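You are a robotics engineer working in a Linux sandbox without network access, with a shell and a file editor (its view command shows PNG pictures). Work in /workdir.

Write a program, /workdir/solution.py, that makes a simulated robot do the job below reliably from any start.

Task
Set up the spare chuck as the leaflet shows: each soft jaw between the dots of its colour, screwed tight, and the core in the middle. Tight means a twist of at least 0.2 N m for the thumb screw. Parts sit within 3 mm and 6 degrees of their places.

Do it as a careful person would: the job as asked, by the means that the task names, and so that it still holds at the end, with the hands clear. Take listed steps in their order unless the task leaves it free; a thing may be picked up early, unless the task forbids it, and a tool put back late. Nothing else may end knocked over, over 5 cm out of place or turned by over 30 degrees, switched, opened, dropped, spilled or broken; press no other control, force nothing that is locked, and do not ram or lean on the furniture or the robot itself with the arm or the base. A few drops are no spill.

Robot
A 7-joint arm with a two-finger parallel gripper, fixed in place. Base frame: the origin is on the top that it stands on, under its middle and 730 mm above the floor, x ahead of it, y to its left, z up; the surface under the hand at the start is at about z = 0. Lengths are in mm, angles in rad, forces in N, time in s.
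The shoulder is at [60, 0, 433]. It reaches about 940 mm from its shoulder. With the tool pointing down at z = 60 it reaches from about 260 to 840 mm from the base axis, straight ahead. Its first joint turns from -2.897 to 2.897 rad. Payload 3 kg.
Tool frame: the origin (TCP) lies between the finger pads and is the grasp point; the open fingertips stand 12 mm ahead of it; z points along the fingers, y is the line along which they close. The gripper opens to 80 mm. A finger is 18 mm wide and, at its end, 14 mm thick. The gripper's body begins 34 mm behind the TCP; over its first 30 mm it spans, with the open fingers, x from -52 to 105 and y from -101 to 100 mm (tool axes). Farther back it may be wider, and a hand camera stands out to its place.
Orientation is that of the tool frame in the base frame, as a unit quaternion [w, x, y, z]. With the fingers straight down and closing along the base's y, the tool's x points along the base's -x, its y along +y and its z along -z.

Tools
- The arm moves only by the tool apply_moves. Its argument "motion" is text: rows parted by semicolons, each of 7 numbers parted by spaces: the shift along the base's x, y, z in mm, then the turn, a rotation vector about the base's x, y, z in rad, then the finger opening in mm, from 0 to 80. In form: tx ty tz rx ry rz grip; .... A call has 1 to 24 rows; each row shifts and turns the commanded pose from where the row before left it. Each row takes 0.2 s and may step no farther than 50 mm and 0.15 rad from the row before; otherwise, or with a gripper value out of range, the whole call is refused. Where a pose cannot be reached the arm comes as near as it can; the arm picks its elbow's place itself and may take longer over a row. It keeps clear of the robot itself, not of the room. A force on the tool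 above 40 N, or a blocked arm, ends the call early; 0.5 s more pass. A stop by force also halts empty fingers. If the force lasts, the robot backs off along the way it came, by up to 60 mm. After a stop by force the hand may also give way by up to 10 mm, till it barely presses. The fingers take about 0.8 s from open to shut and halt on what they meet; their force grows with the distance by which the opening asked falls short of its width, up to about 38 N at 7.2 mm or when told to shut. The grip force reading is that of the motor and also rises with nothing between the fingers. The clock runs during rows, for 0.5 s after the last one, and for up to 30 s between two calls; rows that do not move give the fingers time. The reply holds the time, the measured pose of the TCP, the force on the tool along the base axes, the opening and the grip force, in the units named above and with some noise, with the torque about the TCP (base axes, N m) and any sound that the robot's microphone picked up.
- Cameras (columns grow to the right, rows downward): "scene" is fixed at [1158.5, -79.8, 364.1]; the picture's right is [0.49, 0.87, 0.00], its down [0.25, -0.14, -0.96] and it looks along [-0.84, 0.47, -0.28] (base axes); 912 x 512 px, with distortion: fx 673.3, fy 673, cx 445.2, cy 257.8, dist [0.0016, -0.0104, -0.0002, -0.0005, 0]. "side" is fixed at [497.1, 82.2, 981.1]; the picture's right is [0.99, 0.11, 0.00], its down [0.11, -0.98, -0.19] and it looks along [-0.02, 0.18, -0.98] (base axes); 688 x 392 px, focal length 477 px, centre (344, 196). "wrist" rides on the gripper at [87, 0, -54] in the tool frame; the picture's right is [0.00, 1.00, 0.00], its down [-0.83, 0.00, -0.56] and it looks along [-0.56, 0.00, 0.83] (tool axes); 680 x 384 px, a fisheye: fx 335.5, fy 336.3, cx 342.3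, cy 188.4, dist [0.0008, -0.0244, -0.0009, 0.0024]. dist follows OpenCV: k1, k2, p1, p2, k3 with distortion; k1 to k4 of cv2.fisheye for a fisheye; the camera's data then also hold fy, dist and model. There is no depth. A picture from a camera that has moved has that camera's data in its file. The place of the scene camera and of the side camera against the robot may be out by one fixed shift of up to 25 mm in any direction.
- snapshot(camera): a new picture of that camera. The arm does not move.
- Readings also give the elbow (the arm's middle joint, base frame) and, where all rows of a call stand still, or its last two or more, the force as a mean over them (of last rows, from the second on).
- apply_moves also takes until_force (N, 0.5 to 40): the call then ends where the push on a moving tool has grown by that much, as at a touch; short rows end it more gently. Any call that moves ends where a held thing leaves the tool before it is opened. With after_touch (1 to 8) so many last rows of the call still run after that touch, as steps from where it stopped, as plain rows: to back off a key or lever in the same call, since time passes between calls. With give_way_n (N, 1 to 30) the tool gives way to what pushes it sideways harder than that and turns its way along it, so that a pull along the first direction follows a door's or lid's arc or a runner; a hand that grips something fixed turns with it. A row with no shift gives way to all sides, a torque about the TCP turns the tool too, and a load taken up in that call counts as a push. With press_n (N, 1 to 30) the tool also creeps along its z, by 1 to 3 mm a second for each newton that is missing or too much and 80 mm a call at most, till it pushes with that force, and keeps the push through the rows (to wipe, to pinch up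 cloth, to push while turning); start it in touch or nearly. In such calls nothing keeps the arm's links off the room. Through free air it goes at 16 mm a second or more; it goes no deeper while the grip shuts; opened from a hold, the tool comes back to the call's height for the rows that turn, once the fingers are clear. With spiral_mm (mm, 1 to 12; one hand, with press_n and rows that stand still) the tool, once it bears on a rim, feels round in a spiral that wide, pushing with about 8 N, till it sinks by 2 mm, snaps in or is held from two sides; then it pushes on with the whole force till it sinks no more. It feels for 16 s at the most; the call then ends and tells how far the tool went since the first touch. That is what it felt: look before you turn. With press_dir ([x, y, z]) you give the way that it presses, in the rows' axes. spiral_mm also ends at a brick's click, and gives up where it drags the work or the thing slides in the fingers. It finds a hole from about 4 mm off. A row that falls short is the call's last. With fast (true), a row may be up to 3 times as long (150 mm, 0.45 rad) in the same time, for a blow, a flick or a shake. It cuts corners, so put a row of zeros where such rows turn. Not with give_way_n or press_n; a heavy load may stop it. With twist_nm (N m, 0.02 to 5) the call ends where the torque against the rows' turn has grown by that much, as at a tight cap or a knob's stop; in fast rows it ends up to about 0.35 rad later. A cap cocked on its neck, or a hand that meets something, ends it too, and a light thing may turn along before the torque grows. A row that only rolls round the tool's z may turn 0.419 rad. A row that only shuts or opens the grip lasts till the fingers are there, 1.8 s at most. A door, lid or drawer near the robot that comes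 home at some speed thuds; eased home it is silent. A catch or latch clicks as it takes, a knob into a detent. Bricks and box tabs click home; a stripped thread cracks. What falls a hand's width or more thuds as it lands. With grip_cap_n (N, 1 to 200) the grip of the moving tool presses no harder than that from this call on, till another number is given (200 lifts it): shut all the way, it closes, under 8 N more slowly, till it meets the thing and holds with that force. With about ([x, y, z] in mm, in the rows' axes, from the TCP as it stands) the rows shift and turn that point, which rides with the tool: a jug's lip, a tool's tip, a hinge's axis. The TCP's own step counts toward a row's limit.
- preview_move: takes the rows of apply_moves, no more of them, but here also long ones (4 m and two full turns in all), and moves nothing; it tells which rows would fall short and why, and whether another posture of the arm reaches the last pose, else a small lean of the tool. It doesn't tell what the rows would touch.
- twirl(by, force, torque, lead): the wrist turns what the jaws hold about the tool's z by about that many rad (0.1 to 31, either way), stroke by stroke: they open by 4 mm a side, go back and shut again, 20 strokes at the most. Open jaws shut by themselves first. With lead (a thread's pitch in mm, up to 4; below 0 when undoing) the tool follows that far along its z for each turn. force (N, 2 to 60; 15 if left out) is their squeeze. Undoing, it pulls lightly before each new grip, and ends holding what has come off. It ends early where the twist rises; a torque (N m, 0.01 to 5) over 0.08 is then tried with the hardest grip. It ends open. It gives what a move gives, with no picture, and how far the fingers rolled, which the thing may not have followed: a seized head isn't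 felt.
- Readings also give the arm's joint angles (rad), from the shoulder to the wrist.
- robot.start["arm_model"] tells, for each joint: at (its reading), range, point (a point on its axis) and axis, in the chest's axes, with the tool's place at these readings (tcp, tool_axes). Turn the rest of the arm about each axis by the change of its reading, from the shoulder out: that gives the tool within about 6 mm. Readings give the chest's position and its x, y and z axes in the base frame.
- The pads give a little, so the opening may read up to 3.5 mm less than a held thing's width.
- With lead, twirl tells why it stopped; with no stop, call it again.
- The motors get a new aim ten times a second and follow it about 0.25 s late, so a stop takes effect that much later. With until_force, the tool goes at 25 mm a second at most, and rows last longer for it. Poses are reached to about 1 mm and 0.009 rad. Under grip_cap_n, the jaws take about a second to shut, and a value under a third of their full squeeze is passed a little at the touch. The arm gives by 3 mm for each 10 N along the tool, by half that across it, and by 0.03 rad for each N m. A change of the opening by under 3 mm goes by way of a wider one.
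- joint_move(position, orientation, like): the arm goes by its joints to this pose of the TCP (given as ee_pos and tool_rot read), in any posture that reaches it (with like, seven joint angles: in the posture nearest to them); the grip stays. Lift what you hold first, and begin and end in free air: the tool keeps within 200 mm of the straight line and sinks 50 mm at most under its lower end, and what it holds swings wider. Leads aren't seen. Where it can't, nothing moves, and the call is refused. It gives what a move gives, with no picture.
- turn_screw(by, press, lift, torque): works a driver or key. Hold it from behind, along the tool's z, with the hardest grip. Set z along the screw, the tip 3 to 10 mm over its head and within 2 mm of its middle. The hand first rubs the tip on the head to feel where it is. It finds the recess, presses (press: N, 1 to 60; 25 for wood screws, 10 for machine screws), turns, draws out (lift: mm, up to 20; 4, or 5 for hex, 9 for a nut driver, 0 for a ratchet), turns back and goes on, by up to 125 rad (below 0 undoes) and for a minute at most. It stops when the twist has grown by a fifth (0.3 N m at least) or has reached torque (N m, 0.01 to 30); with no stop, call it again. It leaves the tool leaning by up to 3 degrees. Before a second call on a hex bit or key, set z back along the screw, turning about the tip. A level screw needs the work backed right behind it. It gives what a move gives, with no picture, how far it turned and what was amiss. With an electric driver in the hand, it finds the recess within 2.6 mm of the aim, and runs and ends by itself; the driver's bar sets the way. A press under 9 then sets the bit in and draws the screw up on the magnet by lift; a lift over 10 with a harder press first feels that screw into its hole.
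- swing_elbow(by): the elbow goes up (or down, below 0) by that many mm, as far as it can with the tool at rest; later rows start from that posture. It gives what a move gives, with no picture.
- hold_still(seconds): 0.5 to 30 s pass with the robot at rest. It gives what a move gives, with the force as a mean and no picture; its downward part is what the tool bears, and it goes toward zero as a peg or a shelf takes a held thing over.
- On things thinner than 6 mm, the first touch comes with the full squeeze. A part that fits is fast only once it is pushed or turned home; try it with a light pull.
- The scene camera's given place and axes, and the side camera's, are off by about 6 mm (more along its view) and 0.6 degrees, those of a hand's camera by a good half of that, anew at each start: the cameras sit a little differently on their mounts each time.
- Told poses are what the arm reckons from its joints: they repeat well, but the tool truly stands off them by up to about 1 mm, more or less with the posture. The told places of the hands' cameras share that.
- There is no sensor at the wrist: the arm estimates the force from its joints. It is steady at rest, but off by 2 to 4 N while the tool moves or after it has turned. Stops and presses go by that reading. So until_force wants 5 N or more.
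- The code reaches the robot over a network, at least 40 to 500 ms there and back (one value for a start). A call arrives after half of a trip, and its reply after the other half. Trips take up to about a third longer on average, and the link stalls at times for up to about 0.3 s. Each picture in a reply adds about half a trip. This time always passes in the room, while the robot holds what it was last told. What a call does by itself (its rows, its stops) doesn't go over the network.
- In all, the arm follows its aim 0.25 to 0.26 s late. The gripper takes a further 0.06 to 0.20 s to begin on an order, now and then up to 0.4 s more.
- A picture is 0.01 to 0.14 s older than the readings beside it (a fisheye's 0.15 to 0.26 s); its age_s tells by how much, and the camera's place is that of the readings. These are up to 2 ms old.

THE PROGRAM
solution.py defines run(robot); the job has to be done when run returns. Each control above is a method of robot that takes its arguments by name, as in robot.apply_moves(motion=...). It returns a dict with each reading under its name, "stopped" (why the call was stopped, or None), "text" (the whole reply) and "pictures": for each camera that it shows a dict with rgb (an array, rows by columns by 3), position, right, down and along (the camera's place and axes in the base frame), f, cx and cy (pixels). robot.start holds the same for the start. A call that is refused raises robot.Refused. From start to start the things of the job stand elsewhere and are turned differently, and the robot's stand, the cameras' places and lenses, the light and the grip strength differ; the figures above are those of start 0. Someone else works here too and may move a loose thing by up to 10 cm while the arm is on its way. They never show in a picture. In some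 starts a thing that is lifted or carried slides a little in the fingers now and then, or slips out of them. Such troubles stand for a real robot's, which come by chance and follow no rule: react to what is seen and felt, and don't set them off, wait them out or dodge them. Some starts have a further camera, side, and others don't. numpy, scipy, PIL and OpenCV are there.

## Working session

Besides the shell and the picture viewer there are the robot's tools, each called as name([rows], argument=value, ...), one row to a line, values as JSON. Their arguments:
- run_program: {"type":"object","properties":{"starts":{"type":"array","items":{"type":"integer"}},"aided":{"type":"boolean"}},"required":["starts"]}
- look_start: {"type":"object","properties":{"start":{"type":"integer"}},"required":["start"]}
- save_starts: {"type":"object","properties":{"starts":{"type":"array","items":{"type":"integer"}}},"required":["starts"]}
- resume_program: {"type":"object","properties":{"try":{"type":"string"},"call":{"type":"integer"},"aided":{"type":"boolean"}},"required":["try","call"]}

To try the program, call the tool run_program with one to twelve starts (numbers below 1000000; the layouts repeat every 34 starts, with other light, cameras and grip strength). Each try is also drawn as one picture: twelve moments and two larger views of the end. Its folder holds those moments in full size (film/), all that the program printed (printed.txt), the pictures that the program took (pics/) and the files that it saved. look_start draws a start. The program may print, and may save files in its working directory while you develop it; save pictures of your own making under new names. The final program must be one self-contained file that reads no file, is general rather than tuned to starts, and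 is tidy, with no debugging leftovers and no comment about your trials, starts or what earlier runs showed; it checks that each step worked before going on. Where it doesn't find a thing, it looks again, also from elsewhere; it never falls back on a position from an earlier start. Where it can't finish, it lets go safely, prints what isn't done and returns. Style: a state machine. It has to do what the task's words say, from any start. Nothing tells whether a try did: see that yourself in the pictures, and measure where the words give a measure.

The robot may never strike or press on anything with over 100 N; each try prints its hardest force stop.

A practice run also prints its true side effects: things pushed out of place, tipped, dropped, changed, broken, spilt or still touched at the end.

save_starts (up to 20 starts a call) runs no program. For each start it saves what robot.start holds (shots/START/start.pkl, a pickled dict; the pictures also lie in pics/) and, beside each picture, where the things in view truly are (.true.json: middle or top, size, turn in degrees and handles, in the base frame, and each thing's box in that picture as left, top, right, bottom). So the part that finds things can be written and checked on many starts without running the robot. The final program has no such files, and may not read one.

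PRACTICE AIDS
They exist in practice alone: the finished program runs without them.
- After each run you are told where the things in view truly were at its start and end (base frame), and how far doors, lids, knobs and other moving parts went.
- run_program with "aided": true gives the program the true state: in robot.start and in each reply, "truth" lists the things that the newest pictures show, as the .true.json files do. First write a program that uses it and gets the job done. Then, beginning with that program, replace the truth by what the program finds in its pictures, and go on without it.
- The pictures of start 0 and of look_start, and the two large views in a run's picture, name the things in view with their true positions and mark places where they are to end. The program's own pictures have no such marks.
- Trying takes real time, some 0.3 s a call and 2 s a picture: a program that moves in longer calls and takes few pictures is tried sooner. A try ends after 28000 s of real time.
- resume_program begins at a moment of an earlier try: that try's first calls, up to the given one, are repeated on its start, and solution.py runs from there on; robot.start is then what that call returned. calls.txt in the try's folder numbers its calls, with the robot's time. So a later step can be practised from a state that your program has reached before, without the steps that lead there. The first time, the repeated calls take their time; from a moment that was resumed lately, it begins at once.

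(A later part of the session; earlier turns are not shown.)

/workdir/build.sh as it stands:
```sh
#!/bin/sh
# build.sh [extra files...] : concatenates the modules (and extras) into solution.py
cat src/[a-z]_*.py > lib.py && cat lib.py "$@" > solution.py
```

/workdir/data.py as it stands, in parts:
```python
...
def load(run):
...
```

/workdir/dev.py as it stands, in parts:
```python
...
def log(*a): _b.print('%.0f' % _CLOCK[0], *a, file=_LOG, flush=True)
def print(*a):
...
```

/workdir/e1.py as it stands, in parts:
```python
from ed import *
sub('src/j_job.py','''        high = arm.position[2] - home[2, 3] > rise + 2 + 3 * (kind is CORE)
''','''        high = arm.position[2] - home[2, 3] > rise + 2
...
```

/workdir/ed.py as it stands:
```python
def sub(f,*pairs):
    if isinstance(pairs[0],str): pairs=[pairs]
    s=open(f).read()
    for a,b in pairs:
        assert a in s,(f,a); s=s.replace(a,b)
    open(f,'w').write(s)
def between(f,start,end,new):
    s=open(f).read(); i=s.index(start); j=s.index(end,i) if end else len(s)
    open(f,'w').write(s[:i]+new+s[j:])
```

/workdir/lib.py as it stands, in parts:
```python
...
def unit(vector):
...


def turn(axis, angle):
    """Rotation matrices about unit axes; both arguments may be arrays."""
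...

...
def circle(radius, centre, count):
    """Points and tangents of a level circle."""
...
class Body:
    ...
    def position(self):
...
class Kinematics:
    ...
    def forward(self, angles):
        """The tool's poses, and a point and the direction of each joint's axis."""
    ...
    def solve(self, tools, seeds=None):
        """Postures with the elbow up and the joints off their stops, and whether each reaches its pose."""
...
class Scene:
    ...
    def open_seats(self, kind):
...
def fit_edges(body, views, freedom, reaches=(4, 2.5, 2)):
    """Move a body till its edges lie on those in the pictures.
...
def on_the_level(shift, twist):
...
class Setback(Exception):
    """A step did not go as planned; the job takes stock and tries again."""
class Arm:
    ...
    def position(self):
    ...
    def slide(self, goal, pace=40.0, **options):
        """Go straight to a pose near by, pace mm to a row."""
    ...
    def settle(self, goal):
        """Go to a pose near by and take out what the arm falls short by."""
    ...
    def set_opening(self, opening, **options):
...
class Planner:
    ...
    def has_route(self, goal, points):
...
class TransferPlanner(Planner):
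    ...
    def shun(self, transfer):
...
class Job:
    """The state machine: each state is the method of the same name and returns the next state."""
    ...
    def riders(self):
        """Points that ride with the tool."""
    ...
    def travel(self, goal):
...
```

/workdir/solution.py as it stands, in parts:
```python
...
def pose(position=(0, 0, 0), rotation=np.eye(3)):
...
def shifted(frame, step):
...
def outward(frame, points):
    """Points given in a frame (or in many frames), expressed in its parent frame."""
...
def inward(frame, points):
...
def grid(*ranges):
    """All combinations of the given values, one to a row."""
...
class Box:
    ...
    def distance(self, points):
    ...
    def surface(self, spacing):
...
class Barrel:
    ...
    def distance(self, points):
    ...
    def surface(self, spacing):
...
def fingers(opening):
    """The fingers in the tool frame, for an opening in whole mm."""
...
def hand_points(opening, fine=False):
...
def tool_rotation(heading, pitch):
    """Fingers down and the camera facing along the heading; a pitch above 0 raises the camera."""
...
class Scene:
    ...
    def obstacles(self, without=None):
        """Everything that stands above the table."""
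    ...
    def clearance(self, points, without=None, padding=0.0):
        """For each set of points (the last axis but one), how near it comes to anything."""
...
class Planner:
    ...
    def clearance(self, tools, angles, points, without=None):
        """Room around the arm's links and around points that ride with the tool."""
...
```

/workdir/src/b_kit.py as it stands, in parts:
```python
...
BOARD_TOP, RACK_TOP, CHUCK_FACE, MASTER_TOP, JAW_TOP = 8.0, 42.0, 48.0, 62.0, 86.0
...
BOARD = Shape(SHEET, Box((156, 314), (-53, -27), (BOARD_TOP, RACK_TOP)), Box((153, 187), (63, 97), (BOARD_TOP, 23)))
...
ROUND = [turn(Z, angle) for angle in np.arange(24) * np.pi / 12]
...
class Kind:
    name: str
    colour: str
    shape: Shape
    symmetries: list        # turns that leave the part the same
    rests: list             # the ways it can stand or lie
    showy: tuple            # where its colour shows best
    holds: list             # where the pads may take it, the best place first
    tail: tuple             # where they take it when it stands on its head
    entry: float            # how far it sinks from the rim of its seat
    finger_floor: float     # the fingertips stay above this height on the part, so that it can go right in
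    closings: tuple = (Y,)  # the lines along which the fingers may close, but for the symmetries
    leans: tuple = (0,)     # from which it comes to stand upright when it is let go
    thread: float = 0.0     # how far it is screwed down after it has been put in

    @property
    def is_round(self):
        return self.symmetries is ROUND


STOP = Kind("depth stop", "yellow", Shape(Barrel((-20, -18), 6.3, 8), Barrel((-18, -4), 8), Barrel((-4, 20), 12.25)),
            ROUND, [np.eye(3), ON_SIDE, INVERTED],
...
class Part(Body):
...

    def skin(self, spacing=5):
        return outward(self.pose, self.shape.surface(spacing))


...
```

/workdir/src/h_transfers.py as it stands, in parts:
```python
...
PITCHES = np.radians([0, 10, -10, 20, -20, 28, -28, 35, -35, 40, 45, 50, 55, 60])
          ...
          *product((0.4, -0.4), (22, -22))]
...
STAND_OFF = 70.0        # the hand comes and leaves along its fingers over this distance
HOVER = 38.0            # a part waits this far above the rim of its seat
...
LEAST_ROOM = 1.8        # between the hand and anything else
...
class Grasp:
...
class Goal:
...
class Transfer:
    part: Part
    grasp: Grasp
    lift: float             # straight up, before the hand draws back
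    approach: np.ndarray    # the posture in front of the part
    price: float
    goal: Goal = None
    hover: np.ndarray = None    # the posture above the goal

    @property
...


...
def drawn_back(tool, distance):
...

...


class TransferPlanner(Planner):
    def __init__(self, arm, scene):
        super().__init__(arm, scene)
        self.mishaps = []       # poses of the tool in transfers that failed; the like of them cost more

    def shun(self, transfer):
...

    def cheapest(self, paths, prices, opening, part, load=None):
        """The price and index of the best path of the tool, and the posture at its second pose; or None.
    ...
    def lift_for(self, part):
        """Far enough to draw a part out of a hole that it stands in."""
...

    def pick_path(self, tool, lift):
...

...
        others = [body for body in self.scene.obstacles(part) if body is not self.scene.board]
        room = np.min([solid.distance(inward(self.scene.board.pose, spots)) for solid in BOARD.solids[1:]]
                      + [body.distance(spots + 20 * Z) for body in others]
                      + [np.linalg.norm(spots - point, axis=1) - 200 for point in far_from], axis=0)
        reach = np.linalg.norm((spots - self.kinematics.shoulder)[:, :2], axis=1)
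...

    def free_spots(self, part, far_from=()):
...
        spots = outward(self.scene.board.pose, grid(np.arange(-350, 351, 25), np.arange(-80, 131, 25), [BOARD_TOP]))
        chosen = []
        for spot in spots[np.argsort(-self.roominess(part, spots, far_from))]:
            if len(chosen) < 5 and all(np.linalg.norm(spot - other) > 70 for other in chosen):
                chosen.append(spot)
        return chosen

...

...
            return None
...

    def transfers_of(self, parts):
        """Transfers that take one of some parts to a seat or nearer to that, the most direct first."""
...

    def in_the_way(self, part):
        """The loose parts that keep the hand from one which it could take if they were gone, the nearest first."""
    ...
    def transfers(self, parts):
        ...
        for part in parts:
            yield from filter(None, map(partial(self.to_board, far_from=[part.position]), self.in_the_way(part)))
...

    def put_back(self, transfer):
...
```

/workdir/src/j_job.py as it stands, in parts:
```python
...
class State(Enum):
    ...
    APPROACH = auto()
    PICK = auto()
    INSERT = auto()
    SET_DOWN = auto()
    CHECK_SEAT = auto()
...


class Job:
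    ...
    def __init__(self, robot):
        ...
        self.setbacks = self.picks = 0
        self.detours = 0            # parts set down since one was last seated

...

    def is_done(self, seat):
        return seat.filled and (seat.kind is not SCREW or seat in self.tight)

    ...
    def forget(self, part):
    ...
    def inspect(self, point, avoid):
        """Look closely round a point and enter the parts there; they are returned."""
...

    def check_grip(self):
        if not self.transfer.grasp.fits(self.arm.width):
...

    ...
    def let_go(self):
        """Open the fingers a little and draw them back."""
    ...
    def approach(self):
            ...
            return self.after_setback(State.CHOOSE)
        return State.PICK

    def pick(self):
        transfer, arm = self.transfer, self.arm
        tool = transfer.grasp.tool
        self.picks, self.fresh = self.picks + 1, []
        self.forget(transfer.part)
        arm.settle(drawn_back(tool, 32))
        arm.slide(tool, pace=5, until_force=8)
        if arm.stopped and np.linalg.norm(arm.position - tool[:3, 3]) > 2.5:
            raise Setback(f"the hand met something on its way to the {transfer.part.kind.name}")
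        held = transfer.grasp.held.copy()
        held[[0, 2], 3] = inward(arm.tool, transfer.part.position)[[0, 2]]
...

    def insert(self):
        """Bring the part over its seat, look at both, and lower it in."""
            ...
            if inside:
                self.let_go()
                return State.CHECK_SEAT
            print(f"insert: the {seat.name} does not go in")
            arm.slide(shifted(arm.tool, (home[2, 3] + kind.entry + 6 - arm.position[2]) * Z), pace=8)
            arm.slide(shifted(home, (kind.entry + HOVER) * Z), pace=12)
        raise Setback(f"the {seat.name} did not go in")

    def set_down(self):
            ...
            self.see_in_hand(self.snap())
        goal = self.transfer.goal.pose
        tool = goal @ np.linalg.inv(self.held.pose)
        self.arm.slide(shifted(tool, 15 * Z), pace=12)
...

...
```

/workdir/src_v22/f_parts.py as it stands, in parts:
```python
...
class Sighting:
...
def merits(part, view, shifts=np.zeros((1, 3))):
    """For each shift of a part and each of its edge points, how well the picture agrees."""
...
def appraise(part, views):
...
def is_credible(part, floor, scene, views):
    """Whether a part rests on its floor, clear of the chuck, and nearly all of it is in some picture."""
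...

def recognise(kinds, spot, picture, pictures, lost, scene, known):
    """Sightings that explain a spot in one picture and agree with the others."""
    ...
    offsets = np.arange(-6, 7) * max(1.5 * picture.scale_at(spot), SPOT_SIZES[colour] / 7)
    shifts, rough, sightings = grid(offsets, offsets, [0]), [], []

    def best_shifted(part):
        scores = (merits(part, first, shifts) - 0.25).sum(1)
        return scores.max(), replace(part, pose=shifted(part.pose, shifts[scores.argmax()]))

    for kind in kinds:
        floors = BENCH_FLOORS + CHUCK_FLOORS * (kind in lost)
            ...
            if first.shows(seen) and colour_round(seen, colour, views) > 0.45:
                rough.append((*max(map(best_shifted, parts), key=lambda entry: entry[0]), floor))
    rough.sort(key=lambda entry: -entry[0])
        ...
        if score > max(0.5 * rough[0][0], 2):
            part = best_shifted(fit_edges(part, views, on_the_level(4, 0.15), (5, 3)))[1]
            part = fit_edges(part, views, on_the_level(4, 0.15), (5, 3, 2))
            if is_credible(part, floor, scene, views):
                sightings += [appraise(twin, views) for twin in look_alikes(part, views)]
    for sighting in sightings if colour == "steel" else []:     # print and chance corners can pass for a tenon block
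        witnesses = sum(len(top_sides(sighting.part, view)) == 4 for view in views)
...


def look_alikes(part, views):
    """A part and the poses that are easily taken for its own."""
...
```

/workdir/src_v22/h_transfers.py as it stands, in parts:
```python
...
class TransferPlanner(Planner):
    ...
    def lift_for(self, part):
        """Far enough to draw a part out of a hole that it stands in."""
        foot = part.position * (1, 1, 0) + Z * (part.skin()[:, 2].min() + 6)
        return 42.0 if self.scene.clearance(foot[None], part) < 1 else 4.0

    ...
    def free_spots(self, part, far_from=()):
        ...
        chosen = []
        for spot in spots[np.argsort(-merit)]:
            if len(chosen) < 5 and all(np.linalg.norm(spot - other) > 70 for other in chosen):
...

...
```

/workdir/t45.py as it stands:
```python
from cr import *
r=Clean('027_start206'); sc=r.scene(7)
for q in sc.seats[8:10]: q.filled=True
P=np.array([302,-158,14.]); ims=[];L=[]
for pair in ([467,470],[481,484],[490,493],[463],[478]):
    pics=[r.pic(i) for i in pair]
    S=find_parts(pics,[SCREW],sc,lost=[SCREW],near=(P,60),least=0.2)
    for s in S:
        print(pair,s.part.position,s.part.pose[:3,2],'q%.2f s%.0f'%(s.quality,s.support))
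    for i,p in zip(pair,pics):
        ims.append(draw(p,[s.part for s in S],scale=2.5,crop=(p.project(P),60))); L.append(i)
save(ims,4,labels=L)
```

```bash
cd /workdir; export OMP_NUM_THREADS=1 OPENBLAS_NUM_THREADS=1; diff -rq src src_v22; md5sum solution.py final_v1.py
python3 - <<'E'
from ed import *
f='src/h_transfers.py'
sub(f,('''STAND_OFF = 70.0 ''','''PUSH_LENGTHS = (22, 50)
STAND_OFF = 70.0 '''),
('''    hover: np.ndarray = None    # the posture above the goal
''','''    hover: np.ndarray = None    # the posture above the goal

    @property
    def is_push(self):
        return self.grasp.opening == 0
'''),
('''class TransferPlanner(Planner):''','''def push_starts(part, yaw):
    """Poses from which the shut fingers push a part along a frame's x, with the prices of missing its middle."""
    skin, foot = part.skin(3), part.foot
    for heading, pitch, aside in product(np.arange(4) * np.pi / 2, PITCHES[:11], (0, 4, -4, 8, -8)):
        rotation = tool_rotation(heading, pitch)
        tips = fingers(0).surface(3) @ rotation.T
        tips = tips[tips[:, 2] < tips[:, 2].min() + min(np.ptp(skin[:, 2]), 16) - 2.5]
        behind = ((skin - foot) @ yaw)[:, 0].min() - tips[:, 0].max() - 4
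        yield pose(foot, yaw) @ pose((behind, aside - tips[:, 1].mean(), 3 - tips[:, 2].min()), rotation), abs(aside) / 8


class TransferPlanner(Planner):'''))
between(f,'    def free_spots(','        chosen = []\n','''    def roominess(self, part, spots, far_from=()):
        """How good some places are for a part: in easy reach, with room round them and still more round some points."""
        others = [body for body in self.scene.obstacles(part) if body is not self.scene.board]
        room = np.min([solid.distance(inward(self.scene.board.pose, spots)) for solid in BOARD.solids[1:]]
                      + [body.distance(spots + 20 * Z) for body in others]
                      + [np.linalg.norm(spots - point, axis=1) - 200 for point in far_from], axis=0)
        reach = np.linalg.norm((spots - self.kinematics.shoulder)[:, :2], axis=1)
        return np.minimum(room, 110) - 0.3 * np.maximum(np.abs(reach - 480) - 60, 0)

    def free_spots(self, part, far_from=()):
        """The best places on the board to set a part down."""
        spots = outward(self.scene.board.pose, grid(np.arange(-350, 351, 25), np.arange(-80, 131, 25), [BOARD_TOP]))
''')
sub(f,('spots[np.argsort(-merit)]','spots[np.argsort(-self.roominess(part, spots, far_from))]'),
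('''    def transfers_of(self, parts):''','''    def to_more_room(self, part):
        """A push with the shut fingers to where a part has more room, or None."""
        scene, skin, foot, pushes = self.scene, part.skin(3), part.foot, []
        skin, shares = skin[skin[:, 2] > foot[2] + 3], np.linspace(0, 1, 5)[:, None]
        for yaw, length in product(ROUND, PUSH_LENGTHS):
            step = length * yaw @ X
            gain = np.diff(self.roominess(part, np.array([foot, foot + step])))[0]
            if gain > 2 and scene.clearance(skin + (shares[1:] * step)[:, None], part).min() > -1:
                tools, prices = map(np.array, zip(*push_starts(part, yaw)))
                hands = outward(shifted(tools[:, None], shares * step), hand_points(0))
                usable = (scene.clearance(hands, part).min(1) > LEAST_ROOM) & (part.distance(hands[:, 0]).min(1) > 2)
                pushes += [(tool, step, price - min(gain, 30) / 15) for tool, price in zip(tools[usable], prices[usable])]
        paths = [self.pick_path(tool, 0) + [drawn_back(shifted(tool, step), STAND_OFF)] for tool, step, _ in pushes]
        best = pushes and self.cheapest(paths, [price for *_, price in pushes], 0, part)
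        if not best:
            return None
        tool, step, _ = pushes[best[1]]
        return Transfer(part, Grasp(tool, np.linalg.inv(tool) @ part.pose, 0, 0, 0), 0, best[2], best[0],
                        Goal(shifted(part.pose, step), 0))

    def transfers_of(self, parts):'''),
('''self.in_the_way(part)))
''','''self.in_the_way(part)))
        yield from filter(None, map(self.to_more_room, parts))
'''))
sub('src/b_kit.py','''    def skin(self, spacing=5):''','''    @property
    def foot(self):
        """The point under its middle, as low as it reaches."""
        return self.position * (1, 1, 0) + self.skin(3)[:, 2].min() * Z

    def skin(self, spacing=5):''')
sub(f,'''        foot = part.position * (1, 1, 0) + Z * (part.skin()[:, 2].min() + 6)
        return 42.0 if self.scene.clearance(foot[None], part) < 1 else 4.0''','''        return 42.0 if self.scene.clearance(part.foot[None] + 6 * Z, part) < 1 else 4.0''')
E
./build.sh; timeout 280 python3 t47.py 0 50 wall '' 8; timeout 280 python3 t47.py 0 40 top '' 12
```

```text
6c2d72da2e5caa910c0878b22925f840  solution.py
6c2d72da2e5caa910c0878b22925f840  final_v1.py
top 40 Counter({('screw', False): 8, ('block', True): 8, ('screw', True): 8, ('jaw', True): 5, ('jaw', False): 3, ('stop', True): 3, ('core', True): 2, ('core', False): 2, ('block', False): 1})
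Counter({'': 9, 'TWIST': 6, 'UP': 4, 'TWIST UP': 3, 'BOARD': 2, 'PUSH BOARD': 1, 'PUSH': 1}) cpu max 29
0 0 thumb screw -17 [527. 305.  57.] [57. 15. 57.] ['PUSH'] False 14
2 3 thumb screw -17 [487. 250.  57.] [ 17. -40.  57.] [] False 20
5 6 core -17 [515. 304.  74.] [45. 14. 74.] [] False 25
6 8 yellow soft jaw -17 [511. 327.  61.] [41. 37. 61.] [] False 4
12 14 blue soft jaw -17 [506. 325.  60.] [36. 35. 60.] [] False 8
13 15 thumb screw -17 [538. 303.  57.] [68. 13. 57.] ['PUSH'] False 21
15 18 thumb screw -17 [416. 305.  57.] [-54.  15.  57.] [] False 11
17 21 thumb screw -17 [310. 394.  57.] [36. 20. 57.] [] False 9
18 22 thumb screw -17 [610. 130.  57.] [40. 40. 57.] ['PUSH'] False 13
26 30 thumb screw -17 [293. 432.  57.] [-52.   3.  57.] ['PUSH'] False 29
28 33 core -17 [622. 207.  69.] [52. 17. 69.] [] False 21
29 0 thumb screw -17 [465. 250.  57.] [ -5. -40.  57.] [] False 8
```

```bash
cd /workdir; export OMP_NUM_THREADS=1 OPENBLAS_NUM_THREADS=1
python3 - <<'E'
from ed import *
f='src/h_transfers.py'
between(f,'def push_starts(','class TransferPlanner','''def push_starts(part, step):
    """Poses from which the shut fingers push a part along a step, each with its price."""
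    frame = pose(part.foot, turn(Z, np.arctan2(step[1], step[0])))
    skin = inward(frame, part.skin(3))
    height = skin[:, 2].max()
    for heading, pitch in product(np.arange(4) * np.pi / 2, PITCHES[:11]):
        rotation = tool_rotation(heading, pitch)
        tips = fingers(0).surface(3) @ rotation.T
        tips = tips[tips[:, 2] < tips[:, 2].min() + min(height - 3, 12)]
        behind = skin[:, 0].min() - tips[:, 0].max() - 4
        for aside, above in product((0, 4, -4, 8, -8), (3, 0.45 * height)):
            place = behind, aside - tips[:, 1].mean(), above - tips[:, 2].min()
            yield frame @ pose(place, rotation), (abs(aside) + above) / 8


''')
between(f,'    def to_more_room(','    def transfers_of(','''    def push_by(self, part, step):
        """A transfer in which the shut fingers push a part over what it lies on, or None."""
        skin, track = part.skin(3), np.linspace(0, 1, 5)[:, None] * step
        if self.scene.clearance(skin[skin[:, 2] > part.foot[2] + 3] + track[1:, None], part).min() < -1:
            return None
        tools, prices = map(np.array, zip(*push_starts(part, step)))
        hands = outward(shifted(tools[:, None], track), hand_points(0))
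        clear = (self.scene.clearance(hands, part).min(1) > LEAST_ROOM) & (part.distance(hands[:, 0]).min(1) > 2)
        paths = [self.pick_path(tool, 0) + [drawn_back(shifted(tool, step), STAND_OFF)] for tool in tools[clear]]
        best = paths and self.cheapest(paths, prices[clear], 0, part)
        if not best:
            return None
        tool = paths[best[1]][0]
        grasp = Grasp(tool, np.linalg.inv(tool) @ part.pose, width=0, opening=0, price=0)
        return Transfer(part, grasp, 0, best[2], best[0], Goal(shifted(part.pose, step), 0))

    def to_more_room(self, part):
        """A push to where a part has more room, or None."""
        steps = np.array([length * yaw @ X for length, yaw in product(PUSH_LENGTHS, ROUND)])
        gains = self.roominess(part, part.foot + steps) - self.roominess(part, part.foot[None])
        return next(filter(None, (self.push_by(part, steps[index]) for index in np.argsort(-gains) if gains[index] > 2)),
                    None)

''')
E
./build.sh; (timeout 560 python3 t47.py 0 50 wall '' 8 > o1.txt 2>&1); cat o1.txt
```

```text
wall 50 Counter({('screw', True): 17, ('block', True): 13, ('jaw', True): 9, ('core', True): 6, ('stop', True): 5})
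Counter({'': 18, 'BOARD': 7, 'TWIST': 7, 'BOARD UP': 4, 'PUSH TWIST': 3, 'PUSH BOARD': 3, 'PUSH BOARD UP': 2, 'UP': 2, 'PUSH UP': 2, 'TWIST UP': 1, 'PUSH PUSH TWIST': 1}) cpu max 83
```

```bash
cd /workdir; export OMP_NUM_THREADS=1 OPENBLAS_NUM_THREADS=1
python3 - <<'E'
from ed import *
f='src/j_job.py'
sub(f,('''    PICK = auto()
''','''    PICK = auto()
    PUSH = auto()
'''),
('''        return State.PICK

    def pick(self):
        transfer, arm = self.transfer, self.arm
        tool = transfer.grasp.tool
        self.picks, self.fresh = self.picks + 1, []
        self.forget(transfer.part)
        arm.settle(drawn_back(tool, 32))
        arm.slide(tool, pace=5, until_force=8)
        if arm.stopped and np.linalg.norm(arm.position - tool[:3, 3]) > 2.5:
            raise Setback(f"the hand met something on its way to the {transfer.part.kind.name}")
        held =''','''        return State.PUSH if transfer.is_push else State.PICK

    def pick(self):
        transfer, arm, tool = self.transfer, self.arm, self.transfer.grasp.tool
        self.reach_in()
        held ='''),
('''    def insert(self):''','''    def push(self):
        """Ease a part away from what keeps the fingers from it."""
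        arm, step = self.arm, self.transfer.goal.pose[:3, 3] - self.transfer.part.position
        self.reach_in()
        arm.slide(shifted(arm.tool, step + 4 * unit(step)), pace=4, until_force=8)
        arm.slide(shifted(arm.tool, -4 * unit(step)))
        arm.slide(drawn_back(arm.tool, STAND_OFF), pace=12, until_force=15)
        return self.after_detour()

    def insert(self):'''),
('''        self.let_go()
        self.planner.shun(self.transfer)
        self.trails[self.transfer.part.kind] = [goal[:3, 3]]
        self.inspect(goal[:3, 3], [])
        self.detours += 1
        return State.TAKE_STOCK if self.detours % 4 else State.SURVEY
''','''        self.let_go()
        return self.after_detour()
'''),
('''        goal = self.transfer.goal.pose
        tool = goal @ np''','''        tool = self.transfer.goal.pose @ np'''),
('''    def is_done(self, seat):''','''    def after_detour(self):
        """See how a part has come to rest that was set down or pushed; the state to go on with."""
        place = self.transfer.goal.pose[:3, 3]
        self.planner.shun(self.transfer)
        self.trails[self.transfer.part.kind] = [place]
        self.inspect(place, [])
        self.detours += 1
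        return State.TAKE_STOCK if self.detours % 4 else State.SURVEY

    def is_done(self, seat):'''),
('''# parts set down since''','''# parts set down or pushed since'''),
('''    def check_grip(self):''','''    def reach_in(self):
        """Bring the fingers down to the part."""
        arm, part, tool = self.arm, self.transfer.part, self.transfer.grasp.tool
        self.picks, self.fresh = self.picks + 1, []
        self.forget(part)
        arm.settle(drawn_back(tool, 32))
        arm.slide(tool, pace=5, until_force=8)
        if arm.stopped and np.linalg.norm(arm.position - tool[:3, 3]) > 2.5:
            raise Setback(f"the hand met something on its way to the {part.kind.name}")

    def check_grip(self):'''))

f='src/f_parts.py'
sub(f,('''def recognise(kinds''','''def is_at_rest(part, bodies):
    """Whether a part touches some bodies on all sides of its middle, and does not reach into them."""
    skin = part.skin(2)
    gaps = np.min([body.distance(skin) for body in bodies], 0)
    touches = (skin[gaps < 2.5] - part.position) @ circle(1, (0, 0, 0), 8)[0].T
    return -2.5 < gaps.min() < 2.5 and touches.max(0).min() > -2


def best_shifted(part, views, shifts):
    """How well the pictures agree with a part after the best of some shifts, and the part there."""
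    scores = sum((merits(part, view, shifts) - 0.25).sum(1) for view in views)
    return scores.max(), replace(part, pose=shifted(part.pose, shifts[scores.argmax()]))


def crooked(parts, views):
    """Poses that suit some pictures and lean away from those of some level parts."""
    shifts = grid(*[np.arange(-3, 4) * 2.2] * 2, np.arange(-4, 5) * 2.5)
    leaning = [replace(part, pose=pose(part.showy_point, turn(yaw @ X, lean)) @ pose(-part.showy_point) @ part.pose)
               for part, yaw, lean in product(parts, ROUND[::3], (0.28, 0.6))]
    rough = sorted((best_shifted(part, views, shifts) for part in leaning), key=lambda entry: -entry[0])
    freedom = np.diag([3, 3, 3, 0.15, 0.15, 0.15])
    return [fit_edges(fit_edges(part, views, freedom, (6, 4)), views, freedom, (4, 3, 2)) for _, part in rough[:6]]


def recognise(kinds'''),
('''    shifts, rough, sightings = grid(offsets, offsets, [0]), [], []

    def best_shifted(part):
        scores = (merits(part, first, shifts) - 0.25).sum(1)
        return scores.max(), replace(part, pose=shifted(part.pose, shifts[scores.argmax()]))

''','''    shifts, rough, level, sightings = grid(offsets, offsets, [0]), [], [], []
'''),
('''                rough.append((*max(map(best_shifted, parts), key=lambda entry: entry[0]), floor))''',
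'''                tries = [best_shifted(part, [first], shifts) for part in parts]
                rough.append((*max(tries, key=lambda entry: entry[0]), floor))'''),
('''            part = best_shifted(fit_edges(part, views, on_the_level(4, 0.15), (5, 3)))[1]
            part = fit_edges(part, views, on_the_level(4, 0.15), (5, 3, 2))
            if is_credible(part, floor, scene, views):
                sightings += [appraise(twin, views) for twin in look_alikes(part, views)]
''','''            part = best_shifted(fit_edges(part, views, on_the_level(4, 0.15), (5, 3)), [first], shifts)[1]
            level.append(fit_edges(part, views, on_the_level(4, 0.15), (5, 3, 2)))
            if is_credible(level[-1], floor, scene, views):
                sightings += [appraise(twin, views) for twin in look_alikes(level[-1], views)]
    if len(views) > 1 and any(kind in lost for kind in kinds) and all(level.quality < 0.8 for level in sightings):
        for part in crooked(level, views):
            if is_at_rest(part, obstacles + [scene.table]):
                twins = [appraise(twin, views) for twin in look_alikes(part, views)]
                sightings += [Sighting(twin.part, twin.quality - 0.06, 0.8 * twin.support) for twin in twins]
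'''))
E
sed -i 's/all(level.quality < 0.8 for level in sightings)/all(other.quality < 0.8 for other in sightings)/' src/f_parts.py
./build.sh; time timeout 300 python3 t45.py
```

```text
[467, 470] [ 301.14 -157.34   13.14] [-0.45 -0.78  0.43] q0.68 s67
[481, 484] [ 301.05 -157.48   13.63] [-0.46 -0.76  0.45] q0.64 s64
[490, 493] [ 301.91 -157.23   13.19] [-0.46 -0.78  0.43] q0.74 s65
[463] [ 292.9  -168.52   32.  ] [-0. -0. -1.] q0.53 s51
[463] [ 285.09 -182.43   33.  ] [0. 0. 1.] q0.63 s38
[478] [ 302.31 -156.43   16.94] [-0.52 -0.82  0.24] q0.54 s42
real	0m5.105s
user	0m4.942s
sys	0m0.198s
```

View /workdir/pics/m.png

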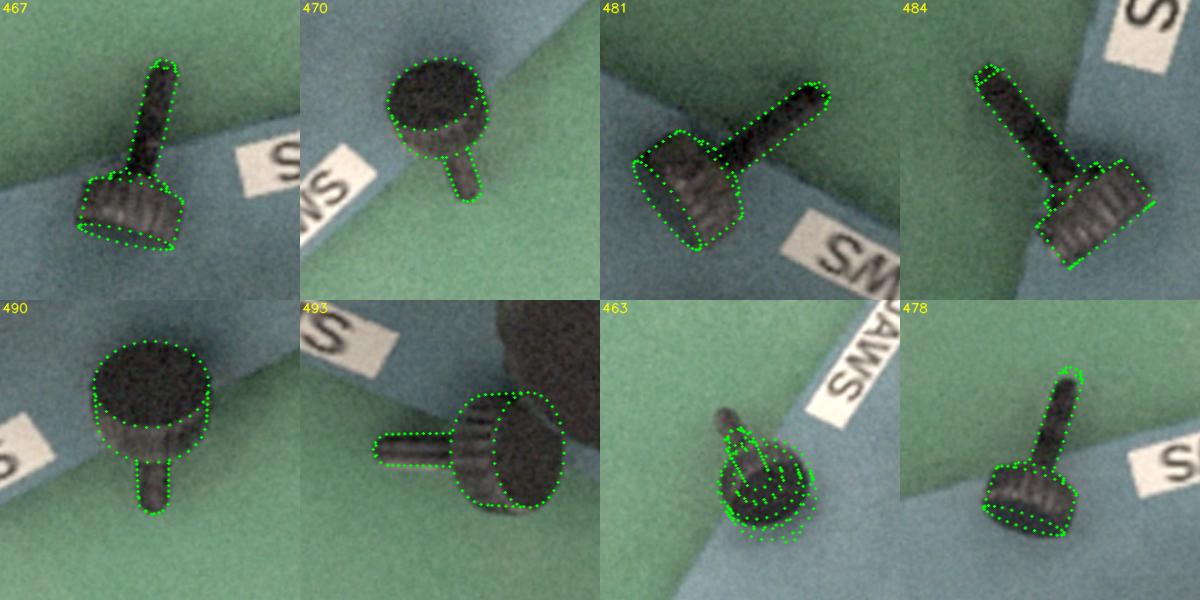

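```bash
cd /workdir; export OMP_NUM_THREADS=1 OPENBLAS_NUM_THREADS=1
cat > drop.py <<'E'

# ---- practice only: let parts fall in awkward places
_insert = Job.insert; _DROPPED = {}; _P = 0.75
def _dropping(self):
    kind = self.held.kind
    if not hasattr(self, '_rng'): self._rng = np.random.default_rng(int(abs(self.scene.chuck.position[0] * 1e4)) % 100000)
    rng = self._rng; key = (kind.name, len(self.scene.open_seats(kind)))
    if key in _DROPPED: return _insert(self)
    _DROPPED[key] = 1
    if rng.random() > _P: return _insert(self)
    mode = rng.choice(['top', 'wall', 'edge'], p=[.55, .2, .25])
    hover = self.arm.kinematics.forward(self.transfer.hover[None])[0][0]
    for _ in range(60):
        a = rng.random() * 6.283; u = np.array([np.cos(a), np.sin(a), 0]); low = (hover @ self.held.pose)[2, 3] + rng.uniform(0, 25)
        if mode == 'top': c = self.scene.chuck.position + 80 * np.sqrt(rng.random()) * u + low * Z
        elif mode == 'wall': c = self.scene.chuck.position + rng.uniform(80, 105) * u + low * Z
        else: c = outward(self.scene.board.pose, np.array([[rng.uniform(-150, 130), -130 + rng.uniform(-9, 5), rng.uniform(38, 50)]]))[0]
        R = turn(Z, rng.uniform(-.6, .6)) @ hover[:3, :3]; tool = pose(c - R @ self.held.position, R)
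        angles, ok = self.arm.kinematics.solve(tool[None], self.transfer.hover[None])
        if ok[0] and self.planner.clearance(tool[None], angles, self.riders())[0] > 8 and self.planner.has_route(angles[0], self.riders()):
            self.travel(angles[0]); self.arm.set_opening(self.arm.width + 14)
            log('DROP', kind.name, mode, inward(self.scene.board.pose, c)); self.setbacks = self.picks = 0
            raise Setback('let fall for practice')
    return _insert(self)
Job.insert = _dropping
E
./build.sh dev.py drop.py; cat ev.sh
```

```text
#!/bin/sh
# ev.sh run [maxlines] : the events of a run, repeats folded
grep -h "PRINT" runs/$1/log.txt | grep -v "in place$\|: tight$" | sed 's/PRINT //' | cut -c1-${W:-110} | awk '{t=$1; $1=""; if(!($0 in n)){o[++k]=$0; f[$0]=t}; n[$0]++} END{for(i=1;i<=k;i++) printf "  %s%s%s\n", f[o[i]], o[i], (n[o[i]]>1?" x" n[o[i]]:"")}' | head -${2:-12}
```

run_program(starts=[102,103,105,106,107,108], aided=true)

```text
start 102: the program ran to its end; ended at 1999 s after 966 calls; force stops 0; side effects: none; picture: runs/028_start102/film.png
truly, at the start (base frame, mm): depth stop middle [714.0, 424.0, 28.0], turned 119.0 degrees; tenon block middle [434.0, 145.0, 11.0], turned -151.0 degrees; red soft jaw middle [222.0, 347.0, 20.0], turned -126.0 degrees; tenon block middle [105.0, 332.0, 19.0], turned -16.0 degrees; yellow soft jaw middle [170.0, 348.0, 20.0], turned 90.0 degrees; tenon block middle [294.0, 138.0, 6.0], turned -10.0 degrees; blue soft jaw middle [343.0, 366.0, 20.0], turned 67.0 degrees; round mould core middle [740.0, 370.0, 35.0], turned 0.0 degrees; thumb screw middle [640.0, 250.0, 33.0], turned 0.0 degrees; thumb screw middle [705.0, 250.0, 33.0], turned 0.0 degrees; thumb screw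 middle [770.0, 250.0, 33.0], turned 0.0 degrees; spare chuck middle [470.0, 290.0, 35.0], turned 0.0 degrees; chuck kit board middle [470.0, 320.0, 21.0], turned 0.0 degrees
truly, at the end (base frame, mm): depth stop middle [470.0, 290.0, 52.0], turned 26.0 degrees; tenon block middle [470.0, 326.0, 63.0], turned -90.0 degrees; red soft jaw middle [471.0, 338.0, 74.0], turned 90.0 degrees; tenon block middle [438.0, 271.0, 63.0], turned -150.0 degrees; yellow soft jaw middle [428.0, 265.0, 74.0], turned -150.0 degrees; tenon block middle [502.0, 270.0, 63.0], turned -120.0 degrees; blue soft jaw middle [513.0, 264.0, 74.0], turned -30.0 degrees; round mould core middle [470.0, 290.0, 98.0], turned 110.0 degrees; thumb screw middle [523.0, 259.0, 77.0], turned -71.0 degrees; thumb screw middle [470.0, 350.0, 77.0], turned -97.0 degrees; thumb screw middle [417.0, 259.0, 77.0], turned -48.0 degrees; spare chuck middle [470.0, 289.0, 35.0], turned 0.0 degrees; chuck kit board middle [470.0, 320.0, 21.0], turned 0.0 degrees; chuck leaflet middle [455.0, 592.0, 133.0], turned 0.0 degrees
1999 The chuck is set up.

start 103: the program ran to its end; ended at 1844 s after 953 calls; force stops 0; side effects: none; picture: runs/028_start103/film.png
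truly, at the start (base frame, mm): depth stop middle [426.0, 118.0, 28.0], turned 133.0 degrees; tenon block middle [414.0, 333.0, 19.0], turned 81.0 degrees; red soft jaw middle [348.0, 665.0, 20.0], turned 0.0 degrees; tenon block middle [297.0, 542.0, 19.0], turned -24.0 degrees; yellow soft jaw middle [348.0, 730.0, 20.0], turned 0.0 degrees; tenon block middle [380.0, 772.0, 19.0], turned 94.0 degrees; blue soft jaw middle [331.0, 601.0, 20.0], turned -147.0 degrees; round mould core middle [370.0, 160.0, 35.0], turned -90.0 degrees; thumb screw middle [250.0, 260.0, 33.0], turned -90.0 degrees; thumb screw middle [266.0, 193.0, 33.0], turned -81.0 degrees; thumb screw middle [250.0, 130.0, 33.0], turned -90.0 degrees; chuck leaflet middle [592.0, 475.0, 133.0], turned -90.0 degrees; spare chuck middle [290.0, 430.0, 35.0], turned -90.0 degrees; chuck kit board middle [320.0, 430.0, 21.0], turned -90.0 degrees
truly, at the end (base frame, mm): depth stop middle [290.0, 430.0, 52.0], turned 176.0 degrees; tenon block middle [272.0, 462.0, 63.0], turned 120.0 degrees; red soft jaw middle [340.0, 429.0, 74.0], turned 0.0 degrees; tenon block middle [327.0, 429.0, 63.0], turned -90.0 degrees; yellow soft jaw middle [266.0, 472.0, 74.0], turned 120.0 degrees; tenon block middle [272.0, 398.0, 63.0], turned 150.0 degrees; blue soft jaw middle [265.0, 387.0, 74.0], turned -120.0 degrees; round mould core middle [291.0, 430.0, 98.0], turned 172.0 degrees; thumb screw middle [260.0, 377.0, 77.0], turned 129.0 degrees; thumb screw middle [260.0, 483.0, 77.0], turned -145.0 degrees; thumb screw middle [351.0, 430.0, 77.0], turned 173.0 degrees; spare chuck middle [290.0, 430.0, 35.0], turned -90.0 degrees; chuck kit board middle [320.0, 430.0, 21.0], turned -90.0 degrees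; chuck leaflet middle [592.0, 475.0, 133.0], turned -90.0 degrees
1844 The chuck is set up.

start 105: the program ran to its end; ended at 1996 s after 997 calls; force stops 0; side effects: none; picture: runs/028_start105/film.png
truly, at the start (base frame, mm): depth stop middle [602.0, 196.0, 28.0], turned -56.0 degrees; tenon block middle [198.0, 168.0, 19.0], turned -110.0 degrees; red soft jaw middle [235.0, 348.0, 20.0], turned 90.0 degrees; tenon block middle [241.0, 411.0, 19.0], turned 54.0 degrees; yellow soft jaw middle [125.0, 330.0, 20.0], turned -89.0 degrees; tenon block middle [345.0, 332.0, 19.0], turned 41.0 degrees; blue soft jaw middle [300.0, 348.0, 20.0], turned 90.0 degrees; round mould core middle [729.0, 359.0, 35.0], turned -125.0 degrees; thumb screw middle [640.0, 250.0, 33.0], turned 0.0 degrees; thumb screw middle [705.0, 250.0, 33.0], turned 0.0 degrees; thumb screw middle [770.0, 250.0, 33.0], turned 0.0 degrees; spare chuck middle [470.0, 290.0, 35.0], turned 0.0 degrees
truly, at the end (base frame, mm): depth stop middle [470.0, 289.0, 52.0], turned -86.0 degrees; tenon block middle [439.0, 271.0, 63.0], turned 30.0 degrees; red soft jaw middle [471.0, 339.0, 74.0], turned 90.0 degrees; tenon block middle [502.0, 271.0, 63.0], turned -30.0 degrees; yellow soft jaw middle [428.0, 265.0, 74.0], turned -151.0 degrees; tenon block middle [471.0, 326.0, 63.0], turned 90.0 degrees; blue soft jaw middle [513.0, 264.0, 74.0], turned -30.0 degrees; round mould core middle [470.0, 289.0, 98.0], turned 147.0 degrees; thumb screw middle [470.0, 350.0, 77.0], turned -67.0 degrees; thumb screw middle [417.0, 259.0, 77.0], turned -18.0 degrees; thumb screw middle [523.0, 259.0, 77.0], turned -82.0 degrees; spare chuck middle [470.0, 289.0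, 35.0], turned 0.0 degrees; chuck kit board middle [470.0, 320.0, 21.0], turned 0.0 degrees; chuck leaflet middle [470.0, 593.0, 133.0], turned 0.0 degrees
1996 The chuck is set up.

start 106: the program ran to its end; ended at 1343 s after 534 calls; force stops 0; side effects: none; picture: runs/028_start106/film.png
truly, at the start (base frame, mm): depth stop middle [798.0, 389.0, 28.0], turned 108.0 degrees; tenon block middle [373.0, 354.0, 19.0], turned -65.0 degrees; red soft jaw middle [235.0, 348.0, 20.0], turned 90.0 degrees; tenon block middle [489.0, 416.0, 19.0], turned 53.0 degrees; yellow soft jaw middle [99.0, 332.0, 20.0], turned 143.0 degrees; tenon block middle [73.0, 227.0, 19.0], turned -169.0 degrees; blue soft jaw middle [295.0, 335.0, 20.0], turned 31.0 degrees; round mould core middle [740.0, 370.0, 35.0], turned 0.0 degrees; thumb screw middle [640.0, 250.0, 33.0], turned 0.0 degrees; thumb screw middle [705.0, 250.0, 33.0], turned 0.0 degrees; thumb screw middle [770.0, 250.0, 33.0], turned 0.0 degrees; spare chuck middle [470.0, 290.0, 35.0], turned 0.0 degrees; chuck kit board middle [470.0, 320.0, 21.0], turned 0.0 degrees
truly, at the end (base frame, mm): depth stop middle [470.0, 290.0, 52.0], turned -179.0 degrees; tenon block middle [438.0, 271.0, 63.0], turned 30.0 degrees; red soft jaw middle [235.0, 348.0, 20.0], turned 90.0 degrees; tenon block middle [470.0, 327.0, 63.0], turned 90.0 degrees; yellow soft jaw middle [99.0, 332.0, 20.0], turned 143.0 degrees; tenon block middle [493.0, 308.0, 54.0], turned -37.0 degrees; blue soft jaw middle [295.0, 335.0, 20.0], turned 31.0 degrees; round mould core middle [740.0, 370.0, 35.0], turned 0.0 degrees; thumb screw middle [640.0, 250.0, 33.0], turned 0.0 degrees; thumb screw middle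 [705.0, 250.0, 33.0], turned 0.0 degrees; thumb screw middle [770.0, 250.0, 33.0], turned 0.0 degrees; spare chuck middle [470.0, 290.0, 35.0], turned 0.0 degrees; chuck kit board middle [470.0, 320.0, 21.0], turned 0.0 degrees
1343 Not done: tenon block at blue, red soft jaw, yellow soft jaw, blue soft jaw, thumb screw at red, thumb screw at yellow, thumb scre

start 107: the program ran to its end; ended at 1982 s after 935 calls; force stops 0; side effects: none; picture: runs/028_start107/film.png
truly, at the start (base frame, mm): depth stop middle [337.0, 234.0, 28.0], turned -145.0 degrees; tenon block middle [364.0, 187.0, 19.0], turned -18.0 degrees; red soft jaw middle [255.0, 367.0, 20.0], turned -87.0 degrees; tenon block middle [359.0, 344.0, 19.0], turned 52.0 degrees; yellow soft jaw middle [102.0, 358.0, 20.0], turned 38.0 degrees; tenon block middle [225.0, 192.0, 19.0], turned -130.0 degrees; blue soft jaw middle [300.0, 348.0, 20.0], turned 90.0 degrees; round mould core middle [740.0, 370.0, 35.0], turned 0.0 degrees; thumb screw middle [640.0, 250.0, 33.0], turned 0.0 degrees; thumb screw middle [705.0, 250.0, 33.0], turned 0.0 degrees; thumb screw middle [770.0, 250.0, 33.0], turned 0.0 degrees; spare chuck middle [470.0, 290.0, 35.0], turned 0.0 degrees
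truly, at the end (base frame, mm): depth stop middle [470.0, 289.0, 52.0], turned 74.0 degrees; tenon block middle [437.0, 271.0, 63.0], turned -60.0 degrees; red soft jaw middle [469.0, 339.0, 74.0], turned 90.0 degrees; tenon block middle [501.0, 271.0, 63.0], turned -120.0 degrees; yellow soft jaw middle [426.0, 266.0, 74.0], turned -150.0 degrees; tenon block middle [470.0, 327.0, 63.0], turned 0.0 degrees; blue soft jaw middle [512.0, 265.0, 74.0], turned -30.0 degrees; round mould core middle [471.0, 290.0, 98.0], turned 82.0 degrees; thumb screw middle [470.0, 351.0, 77.0], turned -41.0 degrees; thumb screw middle [417.0, 259.0, 77.0], turned 26.0 degrees; thumb screw middle [522.0, 259.0, 77.0], turned 20.0 degrees; spare chuck middle [470.0, 290.0, 35.0], turned 0.0 degrees; chuck kit board middle [470.0, 320.0, 21.0], turned 0.0 degrees; chuck leaflet middle [470.0, 601.0, 133.0], turned 0.0 degrees
1982 The chuck is set up.

start 108: the program ran to its end; ended at 1887 s after 984 calls; force stops 0; side effects: soft screw0 was dropped, not set down; soft screw2 was dropped, not set down; soft jaw red was dropped, not set down; soft jaw yellow was dropped, not set down; picture: runs/028_start108/film.png
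truly, at the start (base frame, mm): depth stop middle [593.0, 415.0, 28.0], turned -89.0 degrees; tenon block middle [218.0, 269.0, 19.0], turned 117.0 degrees; red soft jaw middle [215.0, 359.0, 20.0], turned 96.0 degrees; tenon block middle [263.0, 369.0, 19.0], turned -41.0 degrees; yellow soft jaw middle [89.0, 363.0, 20.0], turned -89.0 degrees; tenon block middle [435.0, 396.0, 19.0], turned -1.0 degrees; blue soft jaw middle [300.0, 348.0, 20.0], turned 90.0 degrees; round mould core middle [740.0, 370.0, 35.0], turned 0.0 degrees; thumb screw middle [640.0, 250.0, 33.0], turned 0.0 degrees; thumb screw middle [705.0, 250.0, 33.0], turned 0.0 degrees; thumb screw middle [770.0, 250.0, 33.0], turned 0.0 degrees; spare chuck middle [470.0, 290.0, 35.0], turned 0.0 degrees; chuck kit board middle [470.0, 320.0, 21.0], turned 0.0 degrees
truly, at the end (base frame, mm): depth stop middle [470.0, 289.0, 52.0], turned -58.0 degrees; tenon block middle [470.0, 327.0, 63.0], turned 0.0 degrees; red soft jaw middle [470.0, 339.0, 74.0], turned 90.0 degrees; tenon block middle [502.0, 271.0, 63.0], turned -30.0 degrees; yellow soft jaw middle [428.0, 264.0, 74.0], turned -150.0 degrees; tenon block middle [438.0, 271.0, 63.0], turned -60.0 degrees; blue soft jaw middle [513.0, 265.0, 74.0], turned -30.0 degrees; round mould core middle [470.0, 290.0, 98.0], turned 44.0 degrees; thumb screw middle [523.0, 259.0, 77.0], turned -12.0 degrees; thumb screw middle [470.0, 350.0, 77.0], turned -105.0 degrees; thumb screw middle [417.0, 259.0, 77.0], turned -31.0 degrees; spare chuck middle [470.0, 289.0, 35.0], turned 0.0 degrees; chuck kit board middle [470.0, 320.0, 21.0], turned 0.0 degrees; chuck leaflet middle [470.0, 593.0, 133.0], turned 0.0 degrees
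1886 The chuck is set up.
```

```bash
cd /workdir; export OMP_NUM_THREADS=1 OPENBLAS_NUM_THREADS=1
cat > t48.py <<'E'
"""what became of each practice drop"""
import sys,glob,re,pickle,numpy as np
N={'core':'round mould core'}
for run in sorted(glob.glob(f'runs/{sys.argv[1]}*')):
    L=open(run+'/log.txt').read().split('\n'); meta=pickle.load(open(run+'/meta.pkl','rb')); print(run[5:])
    idx=[i for i,l in enumerate(L) if ' DROP ' in l]
    for i in idx:
        m=re.match(r'(\d+) DROP (.*) (top|wall|edge) \[(.*)\]',L[i]); kind=m[2]; ev=[]; snaps=[]
        for l in L[i+1:]:
            if 'snap ' in l: snaps.append(int(l.split()[-1]))
            if 'STATE push' in l: ev.append('PUSH')
            if 'STATE set_down' in l: ev.append('SET')
            if 'PRINT' in l and 'practice' not in l:
                t=l.split('PRINT ')[1]
                if t.endswith('in place'): ev.append('ok'); break
                ev.append('!'+' '.join(t.replace(kind,'').replace('the ','').split()[:4]))
        fold=[]
        for e in ev:
            if fold and fold[-1][0]==e: fold[-1][1]+=1
            else: fold.append([e,1])
        before=[np.array(t['centre']) for q in meta[:snaps[0]] for t in q['truth'] or [] if t['name']==N.get(kind,kind)]
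        land=None
        for s in snaps[:60]:
            B=meta[s]['board']
            for t in meta[s]['truth'] or []:
                if t['name']==N.get(kind,kind) and land is None and all(np.linalg.norm(b-t['centre'])>3 for b in before):
                    c=(np.array(t['centre'])-B[:3,3])@B[:3,:3]; land='%s r%.0f t%.0f'%(c.round().astype(int),np.hypot(*c[:2]),t['tilt'])
        if len(sys.argv)>2 and ev in (['ok'],['SET','ok'],['SET','SET','ok']): continue
        print('  ',m[1],kind.replace(' soft','').replace('thumb ','').replace(' block',''),m[3],'z'+m[4].split()[-1].split('.')[0],land,'#%d+%d'%(snaps[0],len(snaps)),' '.join(e+('x%d'%n if n>1 else '') for e,n in fold)[:150])
E
timeout 200 python3 t48.py 028
```

```text
028_start102
   86 depth stop top z120 [58 29 60] r65 t91 #15+9 ok
   190 tenon top z125 [-29 -96  14] r101 t90 #25+12 ok
   311 tenon wall z118 [ 49 -92  19] r105 t0 #38+10 ok
   397 tenon edge z49 [ -48 -165    6] r172 t90 #49+10 ok
   500 red jaw edge z39 [ -51 -126   20] r136 t0 #60+10 ok
   595 yellow jaw wall z143 [-137  -23   20] r139 t180 #71+26 SET ok
   642 blue jaw edge z44 [  46 -158   13] r165 t90 #78+19 SET ok
   954 screw edge z43 [ -11 -201   24] r202 t180 #110+11 ok
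   1247 screw top z167 [-38  13  72] r40 t0 #126+9 ok
   1605 screw top z151 [  6 -14  71] r16 t25 #147+10 ok
   1908 core wall z157 [-58  99  30] r114 t90 #162+11 ok
028_start103
   107 tenon top z121 [-119 -105   14] r159 t90 #18+10 ok
   202 tenon edge z40 [ -68 -153    6] r167 t90 #29+10 ok
   344 tenon top z132 [ -55 -239   11] r245 t180 #46+13 ok
   441 red jaw edge z47 [  71 -146   17] r162 t11 #60+9 ok
   535 yellow jaw top z136 [104  19  21] r106 t90 #70+36 SETx2 ok
   590 blue jaw top z131 [71 68 35] r99 t90 #79+27 SETx2 ok
   1198 screw top z168 [  4  34 110] r35 t0 #132+10 ok
   1486 screw top z154 [  45 -109   17] r118 t76 #147+9 ok
   1773 core edge z43 [  30 -147   31] r150 t16 #161+9 ok
028_start105
   149 tenon edge z39 [ 102 -160    6] r190 t90 #22+10 ok
   251 tenon top z132 [-31  63  59] r70 t0 #33+10 ok
   333 red jaw top z136 [  44 -131   20] r138 t161 #44+27 ok
   383 yellow jaw top z127 [ -60 -135   19] r148 t165 #52+19 ok
   433 blue jaw top z134 [-11  95  35] r95 t90 #60+11 ok
   1032 screw edge z48 [-72 -84  32] r111 t180 #123+9 ok
   1856 core wall z173 [147 144  30] r206 t90 #158+17 SET ok
028_start106
   112 depth stop top z114 [-48  35  68] r60 t0 #15+10 ok
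   218 tenon top z125 [-60  16  59] r62 t0 #26+21 !approach: is not seen ok
   576 tenon top z113 [23 19 54] r29 t90 #64+76 !choose: no way tox10 !Not done: at blue,
028_start107
   78 depth stop top z114 [83 93 21] r125 t90 #15+16 SET ok
   258 tenon top z130 [ 26 153  14] r155 t90 #36+10 ok
   450 red jaw edge z46 [  43 -127   20] r134 t0 #58+9 ok
   535 yellow jaw top z145 [112  41  20] r119 t180 #68+28 SET ok
   586 blue jaw top z129 [-107  -19   35] r108 t90 #76+20 SET ok
   1492 screw wall z167 [ 82 -42  32] r92 t0 #137+9 ok
   1908 core top z156 [ -25 -217   27] r219 t0 #153+10 ok
028_start108
   77 depth stop top z114 [  75 -115   21] r137 t90 #15+16 SET ok
   210 tenon top z120 [149 -57  14] r159 t90 #32+20 !approach: is not seen ok
   514 tenon top z118 [-99 -53  14] r112 t90 #70+17 SET ok
   657 red jaw wall z131 [-100    5   21] r100 t90 #88+19 ok
   716 yellow jaw wall z136 [ 71 -77  20] r105 t0 #97+10 ok
   800 blue jaw top z141 [151  21  20] r152 t0 #108+9 ok
   994 screw top z165 [ 52 -23 110] r57 t0 #129+10 !insert: at red does ok
   1290 screw wall z155 [-104   -5   32] r104 t0 #144+10 !insert: at yellow does ok
   1575 screw top z171 [ -50 -257    9] r262 t76 #159+9 ok
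```

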